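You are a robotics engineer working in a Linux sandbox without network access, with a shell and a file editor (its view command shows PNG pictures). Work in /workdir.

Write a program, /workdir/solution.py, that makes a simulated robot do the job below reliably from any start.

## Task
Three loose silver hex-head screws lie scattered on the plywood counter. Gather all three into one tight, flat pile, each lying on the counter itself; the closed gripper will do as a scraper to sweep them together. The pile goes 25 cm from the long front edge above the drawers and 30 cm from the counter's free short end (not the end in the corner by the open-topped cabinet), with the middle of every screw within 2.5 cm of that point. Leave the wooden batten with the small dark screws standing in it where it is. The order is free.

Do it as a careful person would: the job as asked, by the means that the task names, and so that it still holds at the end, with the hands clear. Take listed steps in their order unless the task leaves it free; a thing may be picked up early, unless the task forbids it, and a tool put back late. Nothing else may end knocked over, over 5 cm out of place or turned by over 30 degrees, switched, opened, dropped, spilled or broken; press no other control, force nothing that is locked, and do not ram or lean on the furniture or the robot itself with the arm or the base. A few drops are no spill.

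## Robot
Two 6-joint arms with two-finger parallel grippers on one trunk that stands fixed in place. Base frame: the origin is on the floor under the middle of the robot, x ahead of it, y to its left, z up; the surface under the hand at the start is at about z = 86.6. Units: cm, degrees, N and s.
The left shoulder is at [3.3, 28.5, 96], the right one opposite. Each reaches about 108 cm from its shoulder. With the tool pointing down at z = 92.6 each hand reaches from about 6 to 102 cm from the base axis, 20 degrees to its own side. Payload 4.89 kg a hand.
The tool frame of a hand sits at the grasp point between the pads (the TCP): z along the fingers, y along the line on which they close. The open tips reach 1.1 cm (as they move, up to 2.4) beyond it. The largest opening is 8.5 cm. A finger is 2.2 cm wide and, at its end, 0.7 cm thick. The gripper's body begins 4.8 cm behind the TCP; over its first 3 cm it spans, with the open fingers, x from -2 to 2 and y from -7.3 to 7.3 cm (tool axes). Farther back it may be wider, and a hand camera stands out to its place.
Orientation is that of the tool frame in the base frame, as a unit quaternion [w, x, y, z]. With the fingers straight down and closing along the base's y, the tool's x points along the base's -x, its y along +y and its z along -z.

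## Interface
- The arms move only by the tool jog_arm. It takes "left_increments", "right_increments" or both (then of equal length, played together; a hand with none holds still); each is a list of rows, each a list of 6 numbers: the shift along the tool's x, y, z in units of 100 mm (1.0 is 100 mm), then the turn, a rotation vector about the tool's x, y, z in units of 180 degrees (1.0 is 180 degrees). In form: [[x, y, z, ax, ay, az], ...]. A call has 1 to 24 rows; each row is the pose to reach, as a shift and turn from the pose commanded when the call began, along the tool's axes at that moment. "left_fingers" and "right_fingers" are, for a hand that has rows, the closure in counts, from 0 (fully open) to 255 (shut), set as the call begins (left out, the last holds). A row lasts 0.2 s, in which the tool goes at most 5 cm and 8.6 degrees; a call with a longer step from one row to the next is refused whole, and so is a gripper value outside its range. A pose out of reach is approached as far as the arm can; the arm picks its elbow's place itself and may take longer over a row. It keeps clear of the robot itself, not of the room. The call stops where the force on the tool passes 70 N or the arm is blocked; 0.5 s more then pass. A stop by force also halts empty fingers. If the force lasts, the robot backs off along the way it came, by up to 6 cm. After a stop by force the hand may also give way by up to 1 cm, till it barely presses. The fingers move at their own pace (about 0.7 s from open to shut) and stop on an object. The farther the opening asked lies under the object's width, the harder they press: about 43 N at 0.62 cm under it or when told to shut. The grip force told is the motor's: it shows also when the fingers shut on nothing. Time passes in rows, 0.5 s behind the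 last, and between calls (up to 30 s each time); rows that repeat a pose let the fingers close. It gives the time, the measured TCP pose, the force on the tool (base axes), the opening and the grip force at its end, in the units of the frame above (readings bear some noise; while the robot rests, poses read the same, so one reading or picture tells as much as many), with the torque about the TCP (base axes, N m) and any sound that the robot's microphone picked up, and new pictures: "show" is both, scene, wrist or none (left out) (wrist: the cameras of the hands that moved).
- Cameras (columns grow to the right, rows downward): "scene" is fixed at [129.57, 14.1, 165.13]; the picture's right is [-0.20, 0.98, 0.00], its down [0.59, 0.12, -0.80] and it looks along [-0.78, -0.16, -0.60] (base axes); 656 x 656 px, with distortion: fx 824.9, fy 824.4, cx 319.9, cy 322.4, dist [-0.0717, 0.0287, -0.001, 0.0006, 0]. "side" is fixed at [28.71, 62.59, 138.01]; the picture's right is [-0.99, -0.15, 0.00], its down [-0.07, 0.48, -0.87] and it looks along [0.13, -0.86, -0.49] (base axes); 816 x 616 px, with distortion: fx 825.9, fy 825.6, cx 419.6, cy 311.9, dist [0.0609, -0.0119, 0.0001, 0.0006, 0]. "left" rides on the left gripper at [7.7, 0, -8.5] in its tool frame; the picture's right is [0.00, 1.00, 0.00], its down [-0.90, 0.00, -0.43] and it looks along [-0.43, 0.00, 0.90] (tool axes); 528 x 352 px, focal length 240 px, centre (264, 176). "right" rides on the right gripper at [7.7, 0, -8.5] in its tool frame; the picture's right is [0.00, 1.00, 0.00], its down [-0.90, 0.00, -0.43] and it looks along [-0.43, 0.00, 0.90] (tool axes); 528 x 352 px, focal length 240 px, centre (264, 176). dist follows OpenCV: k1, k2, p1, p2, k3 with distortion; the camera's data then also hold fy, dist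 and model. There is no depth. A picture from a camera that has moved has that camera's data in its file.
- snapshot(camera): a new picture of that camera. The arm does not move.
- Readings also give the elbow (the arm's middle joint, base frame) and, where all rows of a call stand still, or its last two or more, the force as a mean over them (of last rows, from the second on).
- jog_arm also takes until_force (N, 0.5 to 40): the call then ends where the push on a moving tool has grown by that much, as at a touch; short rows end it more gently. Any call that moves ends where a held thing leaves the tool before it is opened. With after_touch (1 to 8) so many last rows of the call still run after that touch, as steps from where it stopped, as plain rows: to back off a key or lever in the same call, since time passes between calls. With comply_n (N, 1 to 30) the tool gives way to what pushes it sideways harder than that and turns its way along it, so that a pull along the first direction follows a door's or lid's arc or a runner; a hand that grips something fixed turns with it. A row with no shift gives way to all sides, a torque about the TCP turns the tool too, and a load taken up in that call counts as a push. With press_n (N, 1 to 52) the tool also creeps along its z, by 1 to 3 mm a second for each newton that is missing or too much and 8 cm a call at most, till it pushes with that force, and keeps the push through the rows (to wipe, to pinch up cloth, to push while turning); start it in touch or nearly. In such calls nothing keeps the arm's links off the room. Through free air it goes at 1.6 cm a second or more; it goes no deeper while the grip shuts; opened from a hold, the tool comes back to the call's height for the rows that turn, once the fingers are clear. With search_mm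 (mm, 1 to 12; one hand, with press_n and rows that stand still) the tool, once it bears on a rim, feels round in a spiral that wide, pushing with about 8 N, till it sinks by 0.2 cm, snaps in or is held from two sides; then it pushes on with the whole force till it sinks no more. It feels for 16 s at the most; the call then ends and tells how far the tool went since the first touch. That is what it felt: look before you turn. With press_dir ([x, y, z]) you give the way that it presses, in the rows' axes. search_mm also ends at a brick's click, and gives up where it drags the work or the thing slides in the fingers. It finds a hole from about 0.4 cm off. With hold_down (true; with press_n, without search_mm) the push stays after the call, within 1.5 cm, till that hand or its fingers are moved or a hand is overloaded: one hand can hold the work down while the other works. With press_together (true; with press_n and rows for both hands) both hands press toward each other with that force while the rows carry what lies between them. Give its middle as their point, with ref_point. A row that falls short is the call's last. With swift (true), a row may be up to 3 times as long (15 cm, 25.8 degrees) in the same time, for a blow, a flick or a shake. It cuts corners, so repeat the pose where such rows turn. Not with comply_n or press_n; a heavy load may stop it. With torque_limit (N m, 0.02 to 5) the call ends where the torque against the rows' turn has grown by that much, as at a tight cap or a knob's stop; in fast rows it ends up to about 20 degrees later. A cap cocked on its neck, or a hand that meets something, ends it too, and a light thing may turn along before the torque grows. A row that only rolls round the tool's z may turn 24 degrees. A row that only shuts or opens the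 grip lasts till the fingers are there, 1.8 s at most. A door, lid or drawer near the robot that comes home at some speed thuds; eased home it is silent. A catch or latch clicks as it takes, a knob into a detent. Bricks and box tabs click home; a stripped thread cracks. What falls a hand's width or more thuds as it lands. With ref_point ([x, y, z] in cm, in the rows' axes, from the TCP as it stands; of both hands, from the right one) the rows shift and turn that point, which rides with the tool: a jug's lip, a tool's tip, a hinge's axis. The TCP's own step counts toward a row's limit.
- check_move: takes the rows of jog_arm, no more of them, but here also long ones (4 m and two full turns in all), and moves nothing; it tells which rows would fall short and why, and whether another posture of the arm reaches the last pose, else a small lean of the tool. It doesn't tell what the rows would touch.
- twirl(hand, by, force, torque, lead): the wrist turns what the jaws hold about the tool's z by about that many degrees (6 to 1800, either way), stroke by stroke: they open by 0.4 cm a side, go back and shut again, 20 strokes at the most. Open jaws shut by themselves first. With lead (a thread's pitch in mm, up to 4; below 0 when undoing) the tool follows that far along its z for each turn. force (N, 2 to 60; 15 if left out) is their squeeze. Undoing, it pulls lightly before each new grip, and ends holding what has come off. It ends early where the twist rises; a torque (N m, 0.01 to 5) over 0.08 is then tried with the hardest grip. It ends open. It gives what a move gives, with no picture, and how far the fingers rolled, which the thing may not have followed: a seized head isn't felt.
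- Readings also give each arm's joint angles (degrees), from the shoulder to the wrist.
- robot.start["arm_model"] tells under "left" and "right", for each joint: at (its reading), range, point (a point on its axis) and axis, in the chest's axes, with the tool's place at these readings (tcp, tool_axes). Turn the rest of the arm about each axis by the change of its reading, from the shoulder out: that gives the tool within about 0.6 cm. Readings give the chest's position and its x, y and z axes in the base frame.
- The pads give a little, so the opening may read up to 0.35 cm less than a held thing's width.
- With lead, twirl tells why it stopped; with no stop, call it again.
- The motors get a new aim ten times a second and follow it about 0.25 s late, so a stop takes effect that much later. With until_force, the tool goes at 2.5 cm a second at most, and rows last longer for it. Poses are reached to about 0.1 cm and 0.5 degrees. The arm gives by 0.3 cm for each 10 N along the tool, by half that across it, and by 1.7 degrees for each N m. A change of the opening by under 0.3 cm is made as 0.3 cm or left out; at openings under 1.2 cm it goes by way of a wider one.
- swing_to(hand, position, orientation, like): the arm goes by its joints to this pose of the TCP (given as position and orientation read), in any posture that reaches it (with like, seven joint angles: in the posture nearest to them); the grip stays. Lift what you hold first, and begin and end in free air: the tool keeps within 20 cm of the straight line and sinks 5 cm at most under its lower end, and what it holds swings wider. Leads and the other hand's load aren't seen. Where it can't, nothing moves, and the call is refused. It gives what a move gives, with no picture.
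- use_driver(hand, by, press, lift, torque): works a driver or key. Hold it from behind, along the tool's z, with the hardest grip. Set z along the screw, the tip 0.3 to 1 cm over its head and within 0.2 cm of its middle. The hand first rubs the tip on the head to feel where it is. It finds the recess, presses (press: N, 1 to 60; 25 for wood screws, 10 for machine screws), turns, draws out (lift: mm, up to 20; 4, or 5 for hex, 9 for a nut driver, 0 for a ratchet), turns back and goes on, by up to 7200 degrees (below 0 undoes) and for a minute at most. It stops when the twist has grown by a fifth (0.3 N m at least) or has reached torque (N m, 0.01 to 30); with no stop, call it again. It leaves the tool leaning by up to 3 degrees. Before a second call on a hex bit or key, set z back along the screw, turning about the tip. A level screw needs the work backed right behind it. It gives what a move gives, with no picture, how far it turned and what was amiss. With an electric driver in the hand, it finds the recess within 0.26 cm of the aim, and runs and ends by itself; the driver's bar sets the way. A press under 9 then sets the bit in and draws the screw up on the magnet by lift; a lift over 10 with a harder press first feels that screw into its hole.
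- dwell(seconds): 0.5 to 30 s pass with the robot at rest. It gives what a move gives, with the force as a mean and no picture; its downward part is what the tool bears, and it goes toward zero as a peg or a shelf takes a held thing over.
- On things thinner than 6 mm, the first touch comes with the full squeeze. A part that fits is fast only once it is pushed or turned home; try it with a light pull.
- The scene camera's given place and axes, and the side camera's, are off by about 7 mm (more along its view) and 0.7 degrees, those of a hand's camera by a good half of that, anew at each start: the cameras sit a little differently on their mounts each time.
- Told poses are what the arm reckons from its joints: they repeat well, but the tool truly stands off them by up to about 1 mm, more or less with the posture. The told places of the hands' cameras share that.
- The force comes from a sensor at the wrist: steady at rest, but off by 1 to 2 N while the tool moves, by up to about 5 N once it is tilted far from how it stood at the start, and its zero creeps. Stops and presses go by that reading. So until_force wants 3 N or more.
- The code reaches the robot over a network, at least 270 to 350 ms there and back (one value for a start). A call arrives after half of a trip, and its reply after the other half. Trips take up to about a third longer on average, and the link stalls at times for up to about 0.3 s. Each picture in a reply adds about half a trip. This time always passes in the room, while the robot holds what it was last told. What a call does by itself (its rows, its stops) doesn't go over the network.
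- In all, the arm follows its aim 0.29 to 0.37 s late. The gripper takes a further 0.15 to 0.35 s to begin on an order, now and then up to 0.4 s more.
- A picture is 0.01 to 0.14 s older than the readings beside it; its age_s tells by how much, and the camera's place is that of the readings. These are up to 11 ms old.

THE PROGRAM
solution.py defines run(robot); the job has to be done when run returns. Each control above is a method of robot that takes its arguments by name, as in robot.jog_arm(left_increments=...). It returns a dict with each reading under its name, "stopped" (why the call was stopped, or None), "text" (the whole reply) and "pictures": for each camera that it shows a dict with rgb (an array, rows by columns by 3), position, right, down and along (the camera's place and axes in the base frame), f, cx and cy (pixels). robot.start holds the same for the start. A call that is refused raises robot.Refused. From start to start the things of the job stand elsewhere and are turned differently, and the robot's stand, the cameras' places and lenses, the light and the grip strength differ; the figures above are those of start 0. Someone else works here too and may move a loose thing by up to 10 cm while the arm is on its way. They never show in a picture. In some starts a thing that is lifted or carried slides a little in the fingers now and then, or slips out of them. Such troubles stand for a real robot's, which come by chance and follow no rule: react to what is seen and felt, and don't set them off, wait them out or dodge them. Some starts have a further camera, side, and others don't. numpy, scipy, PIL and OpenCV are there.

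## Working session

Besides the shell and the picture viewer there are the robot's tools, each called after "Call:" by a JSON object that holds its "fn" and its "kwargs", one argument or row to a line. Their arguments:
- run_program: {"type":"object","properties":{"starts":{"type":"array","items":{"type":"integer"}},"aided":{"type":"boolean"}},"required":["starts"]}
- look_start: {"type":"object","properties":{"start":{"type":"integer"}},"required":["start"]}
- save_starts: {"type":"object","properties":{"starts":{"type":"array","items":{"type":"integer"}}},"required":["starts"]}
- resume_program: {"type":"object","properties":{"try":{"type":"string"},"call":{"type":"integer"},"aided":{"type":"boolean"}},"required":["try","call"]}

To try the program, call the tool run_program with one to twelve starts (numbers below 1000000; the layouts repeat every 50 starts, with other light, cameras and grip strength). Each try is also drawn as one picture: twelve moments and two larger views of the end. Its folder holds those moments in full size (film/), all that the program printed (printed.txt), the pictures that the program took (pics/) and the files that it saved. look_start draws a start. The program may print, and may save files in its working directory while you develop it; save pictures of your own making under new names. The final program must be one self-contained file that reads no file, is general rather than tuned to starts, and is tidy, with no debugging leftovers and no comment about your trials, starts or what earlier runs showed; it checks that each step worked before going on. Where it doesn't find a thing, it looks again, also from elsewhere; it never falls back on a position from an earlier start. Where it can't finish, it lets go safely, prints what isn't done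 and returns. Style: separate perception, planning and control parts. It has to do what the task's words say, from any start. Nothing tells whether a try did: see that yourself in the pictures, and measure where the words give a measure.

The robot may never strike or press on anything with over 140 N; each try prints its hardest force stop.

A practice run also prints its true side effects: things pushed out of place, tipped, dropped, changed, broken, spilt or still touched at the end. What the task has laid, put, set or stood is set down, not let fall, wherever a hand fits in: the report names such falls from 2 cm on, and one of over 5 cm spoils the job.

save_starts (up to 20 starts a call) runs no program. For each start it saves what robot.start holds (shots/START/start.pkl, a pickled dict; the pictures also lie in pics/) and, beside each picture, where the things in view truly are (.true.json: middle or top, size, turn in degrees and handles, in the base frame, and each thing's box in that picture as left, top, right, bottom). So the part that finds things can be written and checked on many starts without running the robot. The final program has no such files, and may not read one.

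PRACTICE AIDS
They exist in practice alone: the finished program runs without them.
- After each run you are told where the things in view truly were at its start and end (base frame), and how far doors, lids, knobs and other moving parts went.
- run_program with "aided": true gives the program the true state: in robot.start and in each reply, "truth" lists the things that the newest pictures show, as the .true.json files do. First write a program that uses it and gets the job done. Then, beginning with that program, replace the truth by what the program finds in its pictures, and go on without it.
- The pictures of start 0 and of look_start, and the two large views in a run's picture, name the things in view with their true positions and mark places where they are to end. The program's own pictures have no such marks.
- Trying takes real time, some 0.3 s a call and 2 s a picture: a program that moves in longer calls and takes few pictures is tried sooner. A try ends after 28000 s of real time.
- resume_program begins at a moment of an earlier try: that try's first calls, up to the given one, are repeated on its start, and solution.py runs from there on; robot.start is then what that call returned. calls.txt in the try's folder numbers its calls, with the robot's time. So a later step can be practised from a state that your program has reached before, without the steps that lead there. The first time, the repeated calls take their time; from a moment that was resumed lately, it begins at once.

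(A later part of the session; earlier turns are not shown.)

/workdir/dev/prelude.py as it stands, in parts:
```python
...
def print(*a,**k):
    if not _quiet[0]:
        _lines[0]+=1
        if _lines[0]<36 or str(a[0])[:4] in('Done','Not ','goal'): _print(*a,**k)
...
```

Call:
{"fn": "run_program", "kwargs": {
  "starts": [40,41,42,43,44,45,46,47,48,49]
}}

```text
start 40: the program ran to its end; ended at 268 s after 78 calls; force stops 0; side effects: none; picture: runs/018_start40/film.png
truly, at the start (base frame, cm): lag screw middle [30.3, -6.8, 87.3], turned 110.0 degrees; kitchen sub-top top [53.0, 85.0, 86.6], turned 90.0 degrees; lag screw middle [33.8, 10.5, 87.3], turned 110.0 degrees; lag screw middle [53.2, 4.8, 87.3], turned 110.0 degrees; first cleat screw middle [50.8, 19.8, 92.2], slid to 0.0 (shut 0.0, open 1.8); second cleat screw middle [50.3, 29.8, 92.2], slid to 0.0 (shut 0.0, open 1.8); hammer middle [89.0, 20.0, 104.6], turned 92.0 degrees; cabinet cleat middle [50.0, 34.8, 88.5], turned 93.0 degrees; third cleat screw middle [49.7, 39.8, 92.2], slid to 0.0 (shut 0.0, open 1.8); fourth cleat screw middle [49.2, 49.8, 92.2], slid to 0.0 (shut 0.0, open 1.8); carpenter pencil middle [88.8, 51.0, 103.3], turned 98.0 degrees
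truly, at the end (base frame, cm): lag screw middle [44.6, -4.6, 87.3], turned 56.0 degrees; kitchen sub-top top [53.0, 85.0, 86.6], turned 90.0 degrees; lag screw middle [47.3, -5.8, 87.3], turned -117.0 degrees; lag screw middle [46.0, -5.1, 87.3], turned 60.0 degrees; fourth cleat screw middle [49.2, 49.8, 92.2], slid to 0.0 (shut 0.0, open 1.8); third cleat screw middle [49.7, 39.8, 92.2], slid to 0.0 (shut 0.0, open 1.8); first cleat screw middle [50.8, 19.8, 92.2], slid to 0.0 (shut 0.0, open 1.8); cabinet cleat middle [50.0, 34.8, 88.5], turned 93.0 degrees; second cleat screw middle [50.3, 29.8, 92.2], slid to 0.0 (shut 0.0, open 1.8); end cabinet drawer middle [42.7, 3.0, 74.4], slid to 0.0 (shut 0.0, open 42.0); knob cabinet top drawer middle [42.9, 59.0, 75.6], slid to 0.0 (shut 0.0, open 42.0)
truly, parts that move: first cleat screw slides from 0 (shut) to 18 (open) mm: 0 at the start, 0 to 0 on the way, 0 at the end; second cleat screw slides from 0 (shut) to 18 (open) mm: 0 at the start, 0 to 0 on the way, 0 at the end; third cleat screw slides from 0 (shut) to 18 (open) mm: 0 at the start, 0 to 0 on the way, 0 at the end; fourth cleat screw slides from 0 (shut) to 18 (open) mm: 0 at the start, 0 to 0 on the way, 0 at the end; knob cabinet top drawer slides from 0 (shut) to 420 (open) mm: 0 at the start, 0 to 0 on the way, 0 at the end; end cabinet drawer slides from 0 (shut) to 420 (open) mm: 0 at the start, 0 to 0 on the way, 0 at the end
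Done: the screws lie 0.2, 1.6, 1.4 cm from the goal.

start 41: the program ran to its end; ended at 233 s after 71 calls; force stops 0; side effects: none; picture: runs/018_start41/film.png
truly, at the start (base frame, cm): lag screw middle [32.6, -10.5, 87.3], turned 110.0 degrees; lag screw middle [30.0, 11.4, 87.3], turned 110.0 degrees; lag screw middle [52.9, 0.7, 87.3], turned 110.0 degrees; first cleat screw middle [50.8, 20.5, 92.2], slid to 0.0 (shut 0.0, open 1.8); second cleat screw middle [50.2, 30.5, 92.2], slid to 0.0 (shut 0.0, open 1.8); cabinet cleat middle [50.0, 35.5, 88.5], turned 93.0 degrees; third cleat screw middle [49.7, 40.5, 92.2], slid to 0.0 (shut 0.0, open 1.8); end cabinet drawer middle [42.7, 3.0, 74.4], slid to 0.0 (shut 0.0, open 42.0)
truly, at the end (base frame, cm): lag screw middle [44.9, -5.9, 87.1], turned 142.0 degrees; lag screw middle [46.5, -5.5, 87.3], turned -39.0 degrees; lag screw middle [47.3, -4.1, 87.3], turned 142.0 degrees; first cleat screw middle [50.8, 20.5, 92.2], slid to 0.0 (shut 0.0, open 1.8); third cleat screw middle [49.7, 40.5, 92.2], slid to 0.0 (shut 0.0, open 1.8); cabinet cleat middle [50.0, 35.5, 88.5], turned 93.0 degrees; second cleat screw middle [50.2, 30.5, 92.2], slid to 0.0 (shut 0.0, open 1.8); end cabinet drawer middle [42.7, 3.0, 74.4], slid to 0.0 (shut 0.0, open 42.0); knob cabinet top drawer middle [42.9, 59.0, 75.6], slid to 0.0 (shut 0.0, open 42.0)
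truly, parts that move: first cleat screw slides from 0 (shut) to 18 (open) mm: 0 at the start, 0 to 0 on the way, 0 at the end; second cleat screw slides from 0 (shut) to 18 (open) mm: 0 at the start, 0 to 0 on the way, 0 at the end; third cleat screw slides from 0 (shut) to 18 (open) mm: 0 at the start, 0 to 0 on the way, 0 at the end; end cabinet drawer slides from 0 (shut) to 420 (open) mm: 0 at the start, 0 to 0 on the way, 0 at the end; knob cabinet top drawer slides from 0 (shut) to 420 (open) mm: 0 at the start, 0 to 0 on the way, 0 at the end
Done: the screws lie 0.8, 1.5, 1.6 cm from the goal.

start 42: the program ran to its end; ended at 211 s after 62 calls; force stops 0; side effects: none; picture: runs/018_start42/film.png
truly, at the start (base frame, cm): lag screw middle [33.0, 0.9, 87.3], turned 110.0 degrees; lag screw middle [35.9, 18.6, 87.3], turned 110.0 degrees; lag screw middle [58.6, 9.1, 87.3], turned 110.0 degrees; second cleat screw middle [50.3, 37.4, 92.2], slid to 0.0 (shut 0.0, open 1.8); first cleat screw middle [50.8, 27.4, 92.2], slid to 0.0 (shut 0.0, open 1.8); third cleat screw middle [49.7, 47.4, 92.2], slid to 0.0 (shut 0.0, open 1.8); cabinet cleat middle [50.0, 42.4, 88.5], turned 93.0 degrees; hammer middle [89.0, 25.0, 104.6], turned 92.0 degrees; fourth cleat screw middle [49.2, 57.4, 92.2], slid to 0.0 (shut 0.0, open 1.8); end cabinet drawer middle [42.7, 8.0, 74.4], slid to 0.0 (shut 0.0, open 42.0)
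truly, at the end (base frame, cm): lag screw middle [44.7, -0.4, 87.3], turned -76.0 degrees; lag screw middle [47.5, 0.5, 87.1], turned 105.0 degrees; lag screw middle [46.2, -0.4, 87.3], turned 104.0 degrees; fourth cleat screw middle [49.2, 57.4, 92.2], slid to 0.0 (shut 0.0, open 1.8); third cleat screw middle [49.7, 47.4, 92.2], slid to 0.0 (shut 0.0, open 1.8); second cleat screw middle [50.3, 37.4, 92.2], slid to 0.0 (shut 0.0, open 1.8); first cleat screw middle [50.8, 27.4, 92.2], slid to 0.0 (shut 0.0, open 1.8); cabinet cleat middle [50.0, 42.4, 88.5], turned 93.0 degrees; end cabinet drawer middle [42.7, 8.0, 74.4], slid to 0.0 (shut 0.0, open 42.0); knob cabinet top drawer middle [42.9, 64.0, 75.6], slid to 0.0 (shut 0.0, open 42.0)
truly, parts that move: second cleat screw slides from 0 (shut) to 18 (open) mm: 0 at the start, 0 to 0 on the way, 0 at the end; first cleat screw slides from 0 (shut) to 18 (open) mm: 0 at the start, 0 to 0 on the way, 0 at the end; third cleat screw slides from 0 (shut) to 18 (open) mm: 0 at the start, 0 to 0 on the way, 0 at the end; fourth cleat screw slides from 0 (shut) to 18 (open) mm: 0 at the start, 0 to 0 on the way, 0 at the end; end cabinet drawer slides from 0 (shut) to 420 (open) mm: 0 at the start, 0 to 0 on the way, 0 at the end; knob cabinet top drawer slides from 0 (shut) to 420 (open) mm: 0 at the start, 0 to 0 on the way, 0 at the end
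Done: the screws lie 0.3, 1.4, 1.4 cm from the goal.

start 43: the program ran to its end; ended at 209 s after 62 calls; force stops 0; side effects: none; picture: runs/018_start43/film.png
truly, at the start (base frame, cm): lag screw middle [38.7, -10.9, 87.3], turned 110.0 degrees; kitchen sub-top top [58.0, 85.0, 86.6], turned 90.0 degrees; lag screw middle [40.2, 10.7, 87.3], turned 110.0 degrees; lag screw middle [64.1, 0.8, 87.3], turned 110.0 degrees; first cleat screw middle [55.8, 21.0, 92.2], slid to 0.0 (shut 0.0, open 1.8); second cleat screw middle [55.3, 31.0, 92.2], slid to 0.0 (shut 0.0, open 1.8); cabinet cleat middle [55.0, 36.0, 88.5], turned 93.0 degrees; third cleat screw middle [54.7, 41.0, 92.2], slid to 0.0 (shut 0.0, open 1.8); end cabinet drawer middle [47.7, 3.0, 74.4], slid to 0.0 (shut 0.0, open 42.0); fourth cleat screw middle [54.2, 51.0, 92.2], slid to 0.0 (shut 0.0, open 1.8); hammer middle [94.0, 20.0, 104.6], turned 92.0 degrees
truly, at the end (base frame, cm): lag screw middle [49.7, -4.8, 87.2], turned 102.0 degrees; kitchen sub-top top [58.0, 85.0, 86.6], turned 90.0 degrees; lag screw middle [51.1, -5.0, 87.3], turned -76.0 degrees; lag screw middle [52.5, -4.6, 87.2], turned 104.0 degrees; fourth cleat screw middle [54.2, 51.0, 92.2], slid to 0.0 (shut 0.0, open 1.8); first cleat screw middle [55.8, 21.0, 92.2], slid to 0.0 (shut 0.0, open 1.8); third cleat screw middle [54.7, 41.0, 92.2], slid to 0.0 (shut 0.0, open 1.8); cabinet cleat middle [55.0, 36.0, 88.5], turned 93.0 degrees; second cleat screw middle [55.3, 31.0, 92.2], slid to 0.0 (shut 0.0, open 1.8); end cabinet drawer middle [47.7, 3.0, 74.4], slid to 0.0 (shut 0.0, open 42.0); knob cabinet top drawer middle [47.9, 59.0, 75.6], slid to 0.0 (shut 0.0, open 42.0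)
truly, parts that move: first cleat screw slides from 0 (shut) to 18 (open) mm: 0 at the start, 0 to 0 on the way, 0 at the end; second cleat screw slides from 0 (shut) to 18 (open) mm: 0 at the start, 0 to 0 on the way, 0 at the end; third cleat screw slides from 0 (shut) to 18 (open) mm: 0 at the start, 0 to 0 on the way, 0 at the end; end cabinet drawer slides from 0 (shut) to 420 (open) mm: 0 at the start, 0 to 0 on the way, 0 at the end; fourth cleat screw slides from 0 (shut) to 18 (open) mm: 0 at the start, 0 to 0 on the way, 0 at the end; knob cabinet top drawer slides from 0 (shut) to 420 (open) mm: 0 at the start, 0 to 0 on the way, 0 at the end
Done: the screws lie 1.5, 0.1, 1.4 cm from the goal.

start 44: the program ran to its end; ended at 233 s after 72 calls; force stops 0; side effects: none; picture: runs/018_start44/film.png
truly, at the start (base frame, cm): lag screw middle [32.1, -14.7, 87.3], turned 110.0 degrees; lag screw middle [31.0, 10.7, 87.3], turned 110.0 degrees; lag screw middle [56.1, -0.2, 87.3], turned 110.0 degrees; first cleat screw middle [50.8, 19.2, 92.2], slid to 0.0 (shut 0.0, open 1.8); second cleat screw middle [50.3, 29.2, 92.2], slid to 0.0 (shut 0.0, open 1.8); cabinet cleat middle [50.0, 34.2, 88.5], turned 93.0 degrees; third cleat screw middle [49.7, 39.2, 92.2], slid to 0.0 (shut 0.0, open 1.8); end cabinet drawer middle [42.7, 3.0, 74.4], slid to 0.0 (shut 0.0, open 42.0)
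truly, at the end (base frame, cm): lag screw middle [44.6, -5.3, 87.1], turned 106.0 degrees; lag screw middle [46.0, -5.0, 87.3], turned -76.0 degrees; lag screw middle [47.5, -4.7, 87.3], turned 104.0 degrees; first cleat screw middle [50.8, 19.2, 92.2], slid to 0.0 (shut 0.0, open 1.8); third cleat screw middle [49.7, 39.2, 92.2], slid to 0.0 (shut 0.0, open 1.8); cabinet cleat middle [50.0, 34.2, 88.5], turned 93.0 degrees; second cleat screw middle [50.3, 29.2, 92.2], slid to 0.0 (shut 0.0, open 1.8); end cabinet drawer middle [42.7, 3.0, 74.4], slid to 0.0 (shut 0.0, open 42.0); knob cabinet top drawer middle [42.9, 59.0, 75.6], slid to 0.0 (shut 0.0, open 42.0)
truly, parts that move: first cleat screw slides from 0 (shut) to 18 (open) mm: 0 at the start, 0 to 0 on the way, 0 at the end; second cleat screw slides from 0 (shut) to 18 (open) mm: 0 at the start, 0 to 0 on the way, 0 at the end; third cleat screw slides from 0 (shut) to 18 (open) mm: 0 at the start, 0 to 0 on the way, 0 at the end; end cabinet drawer slides from 0 (shut) to 420 (open) mm: 0 at the start, 0 to 0 on the way, 0 at the end; knob cabinet top drawer slides from 0 (shut) to 420 (open) mm: 0 at the start, 0 to 0 on the way, 0 at the end
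Done: the screws lie 0.2, 1.6, 1.4 cm from the goal.

start 45: the program ran to its end; ended at 235 s after 71 calls; force stops 0; side effects: none; picture: runs/018_start45/film.png
truly, at the start (base frame, cm): lag screw middle [30.0, -12.5, 87.3], turned 110.0 degrees; lag screw middle [29.3, 11.2, 87.3], turned 110.0 degrees; lag screw middle [54.9, 0.8, 87.3], turned 110.0 degrees; first cleat screw middle [50.8, 21.4, 92.2], slid to 0.0 (shut 0.0, open 1.8); second cleat screw middle [50.2, 31.4, 92.2], slid to 0.0 (shut 0.0, open 1.8); cabinet cleat middle [50.0, 36.4, 88.5], turned 93.0 degrees; third cleat screw middle [49.7, 41.4, 92.2], slid to 0.0 (shut 0.0, open 1.8); end cabinet drawer middle [42.7, 3.0, 74.4], slid to 0.0 (shut 0.0, open 42.0); cabinet hinge middle [66.1, -15.9, 72.1], turned 3.0 degrees
truly, at the end (base frame, cm): lag screw middle [45.3, -6.0, 87.3], turned 131.0 degrees; lag screw middle [45.9, -4.7, 87.3], turned -46.0 degrees; lag screw middle [47.0, -3.8, 87.3], turned 135.0 degrees; fourth cleat screw middle [49.2, 51.4, 92.2], slid to 0.0 (shut 0.0, open 1.8); third cleat screw middle [49.7, 41.4, 92.2], slid to 0.0 (shut 0.0, open 1.8); first cleat screw middle [50.8, 21.4, 92.2], slid to 0.0 (shut 0.0, open 1.8); cabinet cleat middle [50.0, 36.4, 88.5], turned 93.0 degrees; second cleat screw middle [50.2, 31.4, 92.2], slid to 0.0 (shut 0.0, open 1.8); end cabinet drawer middle [42.7, 3.0, 74.4], slid to 0.0 (shut 0.0, open 42.0); cabinet hinge middle [50.3, -16.0, 72.1], turned -171.0 degrees; knob cabinet top drawer middle [42.9, 59.0, 75.6], slid to 0.0 (shut 0.0, open 42.0); cabinet hinge middle [34.4, -16.0, 72.1], turned -2.0 degrees; cabinet hinge middle [66.1, -15.9, 72.1], turned 3.0 degrees
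truly, parts that move: first cleat screw slides from 0 (shut) to 18 (open) mm: 0 at the start, 0 to 0 on the way, 0 at the end; second cleat screw slides from 0 (shut) to 18 (open) mm: 0 at the start, 0 to 0 on the way, 0 at the end; third cleat screw slides from 0 (shut) to 18 (open) mm: 0 at the start, 0 to 0 on the way, 0 at the end; end cabinet drawer slides from 0 (shut) to 420 (open) mm: 0 at the start, 0 to 0 on the way, 0 at the end; knob cabinet top drawer slides from 0 (shut) to 420 (open) mm: 0 at the start, 0 to 0 on the way, 0 at the end; fourth cleat screw slides from 0 (shut) to 18 (open) mm: 0 at the start, 0 to 0 on the way, 0 at the end
Done: the screws lie 1.4, 1.5, 0.3 cm from the goal.

start 46: the program ran to its end; ended at 242 s after 73 calls; force stops 0; side effects: none; picture: runs/018_start46/film.png
truly, at the start (base frame, cm): lag screw middle [37.7, -14.6, 87.3], turned 110.0 degrees; lag screw middle [41.5, 17.1, 87.3], turned 110.0 degrees; lag screw middle [69.0, 6.8, 87.3], turned 110.0 degrees; first cleat screw middle [55.8, 26.0, 92.2], slid to 0.0 (shut 0.0, open 1.8); second cleat screw middle [55.3, 36.0, 92.2], slid to 0.0 (shut 0.0, open 1.8); cabinet cleat middle [55.0, 41.0, 88.5], turned 93.0 degrees; third cleat screw middle [54.7, 46.0, 92.2], slid to 0.0 (shut 0.0, open 1.8); end cabinet drawer middle [47.7, 8.0, 74.4], slid to 0.0 (shut 0.0, open 42.0); hammer middle [94.0, 25.0, 104.6], turned 92.0 degrees
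truly, at the end (base frame, cm): lag screw middle [49.7, -0.2, 87.3], turned -74.0 degrees; lag screw middle [52.3, 1.0, 87.2], turned 103.0 degrees; lag screw middle [51.2, -0.3, 87.3], turned 105.0 degrees; third cleat screw middle [54.7, 46.0, 92.2], slid to 0.0 (shut 0.0, open 1.8); first cleat screw middle [55.8, 26.0, 92.2], slid to 0.0 (shut 0.0, open 1.8); second cleat screw middle [55.3, 36.0, 92.2], slid to 0.0 (shut 0.0, open 1.8); cabinet cleat middle [55.0, 41.0, 88.5], turned 93.0 degrees; end cabinet drawer middle [47.7, 8.0, 74.4], slid to 0.0 (shut 0.0, open 42.0); knob cabinet top drawer middle [47.9, 64.0, 75.6], slid to 0.0 (shut 0.0, open 42.0)
truly, parts that move: first cleat screw slides from 0 (shut) to 18 (open) mm: 0 at the start, 0 to 0 on the way, 0 at the end; second cleat screw slides from 0 (shut) to 18 (open) mm: 0 at the start, 0 to 0 on the way, 0 at the end; third cleat screw slides from 0 (shut) to 18 (open) mm: 0 at the start, 0 to 0 on the way, 0 at the end; end cabinet drawer slides from 0 (shut) to 420 (open) mm: 0 at the start, 0 to 0 on the way, 0 at the end; knob cabinet top drawer slides from 0 (shut) to 420 (open) mm: 0 at the start, 0 to 0 on the way, 0 at the end
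Done: the screws lie 0.4, 1.4, 1.6 cm from the goal.

start 47: the program ran to its end; ended at 240 s after 73 calls; force stops 0; side effects: none; picture: runs/018_start47/film.png
truly, at the start (base frame, cm): lag screw middle [37.3, -3.4, 87.3], turned 110.0 degrees; kitchen sub-top top [58.0, 90.0, 86.6], turned 90.0 degrees; lag screw middle [38.3, 15.2, 87.3], turned 110.0 degrees; lag screw middle [70.2, 8.7, 87.3], turned 110.0 degrees; second cleat screw middle [55.3, 36.4, 92.2], slid to 0.0 (shut 0.0, open 1.8); first cleat screw middle [55.8, 26.4, 92.2], slid to 0.0 (shut 0.0, open 1.8); third cleat screw middle [54.7, 46.4, 92.2], slid to 0.0 (shut 0.0, open 1.8); cabinet cleat middle [55.0, 41.4, 88.5], turned 93.0 degrees; fourth cleat screw middle [54.2, 56.4, 92.2], slid to 0.0 (shut 0.0, open 1.8); hammer middle [94.0, 25.0, 104.6], turned 92.0 degrees; carpenter pencil middle [93.9, 56.0, 103.3], turned 98.0 degrees
truly, at the end (base frame, cm): lag screw middle [51.1, -0.3, 87.3], turned 88.0 degrees; kitchen sub-top top [58.0, 90.0, 86.6], turned 90.0 degrees; lag screw middle [49.4, 0.1, 87.2], turned -95.0 degrees; lag screw middle [52.5, 0.3, 87.1], turned 88.0 degrees; fourth cleat screw middle [54.2, 56.4, 92.2], slid to 0.0 (shut 0.0, open 1.8); third cleat screw middle [54.7, 46.4, 92.2], slid to 0.0 (shut 0.0, open 1.8); first cleat screw middle [55.8, 26.4, 92.2], slid to 0.0 (shut 0.0, open 1.8); second cleat screw middle [55.3, 36.4, 92.2], slid to 0.0 (shut 0.0, open 1.8); cabinet cleat middle [55.0, 41.4, 88.5], turned 93.0 degrees; end cabinet drawer middle [47.7, 8.0, 74.4], slid to 0.0 (shut 0.0, open 42.0); knob cabinet top drawer middle [47.9, 64.0, 75.6], slid to 0.0 (shut 0.0, open 42.0)
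truly, parts that move: second cleat screw slides from 0 (shut) to 18 (open) mm: 0 at the start, 0 to 0 on the way, 0 at the end; first cleat screw slides from 0 (shut) to 18 (open) mm: 0 at the start, 0 to 0 on the way, 0 at the end; third cleat screw slides from 0 (shut) to 18 (open) mm: 0 at the start, 0 to 0 on the way, 0 at the end; fourth cleat screw slides from 0 (shut) to 18 (open) mm: 0 at the start, 0 to 0 on the way, 0 at the end; knob cabinet top drawer slides from 0 (shut) to 420 (open) mm: 0 at the start, 0 to 0 on the way, 0 at the end; end cabinet drawer slides from 0 (shut) to 420 (open) mm: 0 at the start, 0 to 0 on the way, 0 at the end
Done: the screws lie 0.4, 1.5, 1.4 cm from the goal.

start 48: the program ran to its end; ended at 259 s after 77 calls; force stops 0; side effects: none; picture: runs/018_start48/film.png
truly, at the start (base frame, cm): lag screw middle [33.6, -9.9, 87.3], turned 110.0 degrees; lag screw middle [30.0, 6.5, 87.3], turned 110.0 degrees; lag screw middle [58.5, -2.9, 87.3], turned 110.0 degrees; first cleat screw middle [50.8, 15.7, 92.2], slid to 0.0 (shut 0.0, open 1.8); second cleat screw middle [50.3, 25.7, 92.2], slid to 0.0 (shut 0.0, open 1.8); cabinet cleat middle [50.0, 30.7, 88.5], turned 93.0 degrees; third cleat screw middle [49.7, 35.7, 92.2], slid to 0.0 (shut 0.0, open 1.8); fourth cleat screw middle [49.2, 45.7, 92.2], slid to 0.0 (shut 0.0, open 1.8); end cabinet drawer middle [42.7, -2.0, 74.4], slid to 0.0 (shut 0.0, open 42.0)
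truly, at the end (base frame, cm): lag screw middle [44.5, -10.2, 87.2], turned -78.0 degrees; lag screw middle [47.5, -9.6, 87.3], turned 111.0 degrees; lag screw middle [46.2, -9.9, 87.3], turned 105.0 degrees; fourth cleat screw middle [49.2, 45.7, 92.2], slid to 0.0 (shut 0.0, open 1.8); first cleat screw middle [50.8, 15.7, 92.2], slid to 0.0 (shut 0.0, open 1.8); third cleat screw middle [49.7, 35.7, 92.2], slid to 0.0 (shut 0.0, open 1.8); end cabinet drawer middle [42.7, -2.0, 74.4], slid to 0.0 (shut 0.0, open 42.0); cabinet cleat middle [50.0, 30.7, 88.5], turned 93.0 degrees; second cleat screw middle [50.3, 25.7, 92.2], slid to 0.0 (shut 0.0, open 1.8)
truly, parts that move: first cleat screw slides from 0 (shut) to 18 (open) mm: 0 at the start, 0 to 0 on the way, 0 at the end; second cleat screw slides from 0 (shut) to 18 (open) mm: 0 at the start, 0 to 0 on the way, 0 at the end; third cleat screw slides from 0 (shut) to 18 (open) mm: 0 at the start, 0 to 0 on the way, 0 at the end; fourth cleat screw slides from 0 (shut) to 18 (open) mm: 0 at the start, 0 to 0 on the way, 0 at the end; end cabinet drawer slides from 0 (shut) to 420 (open) mm: 0 at the start, 0 to 0 on the way, 0 at the end; knob cabinet top drawer slides from 0 (shut) to 420 (open) mm: 0 at the start, 0 to 0 on the way, 0 at the end
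Done: the screws lie 1.5, 0.1, 1.5 cm from the goal.

start 49: the program ran to its end; ended at 234 s after 72 calls; force stops 0; side effects: none; picture: runs/018_start49/film.png
truly, at the start (base frame, cm): lag screw middle [32.1, -15.5, 87.3], turned 110.0 degrees; lag screw middle [35.8, 12.7, 87.3], turned 110.0 degrees; lag screw middle [64.2, 4.9, 87.3], turned 110.0 degrees; first cleat screw middle [50.8, 20.0, 92.2], slid to 0.0 (shut 0.0, open 1.8); second cleat screw middle [50.3, 30.0, 92.2], slid to 0.0 (shut 0.0, open 1.8); third cleat screw middle [49.7, 40.0, 92.2], slid to 0.0 (shut 0.0, open 1.8); cabinet cleat middle [50.0, 35.0, 88.5], turned 93.0 degrees; fourth cleat screw middle [49.2, 50.0, 92.2], slid to 0.0 (shut 0.0, open 1.8)
truly, at the end (base frame, cm): lag screw middle [45.2, -6.0, 87.2], turned 119.0 degrees; lag screw middle [47.5, -4.5, 87.3], turned 124.0 degrees; lag screw middle [46.2, -5.1, 87.3], turned -56.0 degrees; fourth cleat screw middle [49.2, 50.0, 92.2], slid to 0.0 (shut 0.0, open 1.8); first cleat screw middle [50.8, 20.0, 92.2], slid to 0.0 (shut 0.0, open 1.8); third cleat screw middle [49.7, 40.0, 92.2], slid to 0.0 (shut 0.0, open 1.8); cabinet cleat middle [50.0, 35.0, 88.5], turned 93.0 degrees; second cleat screw middle [50.3, 30.0, 92.2], slid to 0.0 (shut 0.0, open 1.8); end cabinet drawer middle [42.7, 3.0, 74.4], slid to 0.0 (shut 0.0, open 42.0); knob cabinet top drawer middle [42.9, 59.0, 75.6], slid to 0.0 (shut 0.0, open 42.0)
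truly, parts that move: first cleat screw slides from 0 (shut) to 18 (open) mm: 0 at the start, 0 to 0 on the way, 0 at the end; second cleat screw slides from 0 (shut) to 18 (open) mm: 0 at the start, 0 to 0 on the way, 0 at the end; third cleat screw slides from 0 (shut) to 18 (open) mm: 0 at the start, 0 to 0 on the way, 0 at the end; fourth cleat screw slides from 0 (shut) to 18 (open) mm: 0 at the start, 0 to 0 on the way, 0 at the end; knob cabinet top drawer slides from 0 (shut) to 420 (open) mm: 0 at the start, 0 to 0 on the way, 0 at the end; end cabinet drawer slides from 0 (shut) to 420 (open) mm: 0 at the start, 0 to 0 on the way, 0 at the end
Done: the screws lie 1.5, 0.2, 1.5 cm from the goal.
```

```bash
cd /workdir && python3 - <<'E'
import numpy as np
R={40:((42.7,3),[(44.6,-4.6,87.3),(47.3,-5.8,87.3),(46.0,-5.1,87.3)]),
41:((42.7,3),[(44.9,-5.9,87.1),(46.5,-5.5,87.3),(47.3,-4.1,87.3)]),
42:((42.7,8),[(44.7,-.4,87.3),(47.5,.5,87.1),(46.2,-.4,87.3)]),
43:((47.7,3),[(49.7,-4.8,87.2),(51.1,-5,87.3),(52.5,-4.6,87.2)]),
44:((42.7,3),[(44.6,-5.3,87.1),(46,-5,87.3),(47.5,-4.7,87.3)]),
45:((42.7,3),[(45.3,-6,87.3),(45.9,-4.7,87.3),(47,-3.8,87.3)]),
46:((47.7,8),[(49.7,-.2,87.3),(52.3,1,87.2),(51.2,-.3,87.3)]),
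47:((47.7,8),[(51.1,-.3,87.3),(49.4,.1,87.2),(52.5,.3,87.1)]),
48:((42.7,-2),[(44.5,-10.2,87.2),(47.5,-9.6,87.3),(46.2,-9.9,87.3)]),
49:((42.7,3),[(45.2,-6,87.2),(47.5,-4.5,87.3),(46.2,-5.1,87.3)])}
for s,(d,P) in R.items():
    g=np.array(d)+(3.3,-8);P=np.array(P)
    print(s,g,np.round(np.linalg.norm(P[:,:2]-g,axis=1),2),'zmax',P[:,2].max())
E
ls runs/018_start46 runs/018_start46/film; cmp solution.py dev/sol_018.py && echo same
```

```text
40 [46. -5.] [1.46 1.53 0.1 ] zmax 87.3
41 [46. -5.] [1.42 0.71 1.58] zmax 87.3
42 [46.  0.] [1.36 1.58 0.45] zmax 87.3
43 [51. -5.] [1.32 0.1  1.55] zmax 87.3
44 [46. -5.] [1.43 0.   1.53] zmax 87.3
45 [46. -5.] [1.22 0.32 1.56] zmax 87.3
46 [51.  0.] [1.32 1.64 0.36] zmax 87.3
47 [51.  0.] [0.32 1.6  1.53] zmax 87.3
48 [ 46. -10.] [1.51 1.55 0.22] zmax 87.3
49 [46. -5.] [1.28 1.58 0.22] zmax 87.3
runs/018_start46:
calls.txt
film
film.png
pics
printed.txt
solution.py

runs/018_start46/film:
00_0s.png
01_21s.png
02_36s.png
03_58s.png
04_77s.png
05_94s.png
06_106s.png
07_125s.png
08_151s.png
09_184s.png
10_210s.png
11_242s.png
same
```

View /workdir/runs/018_start46/film.png

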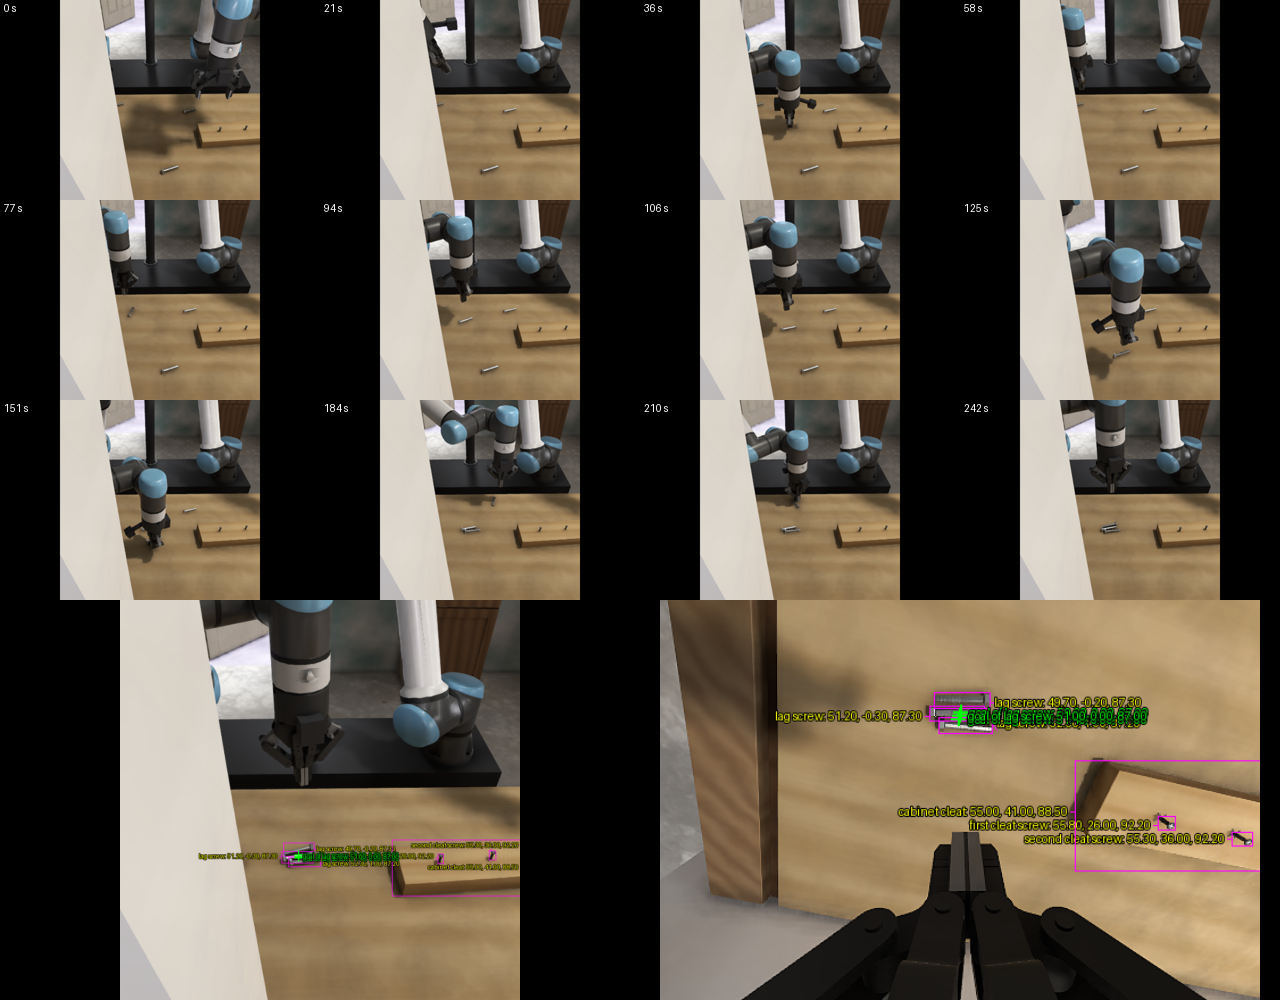

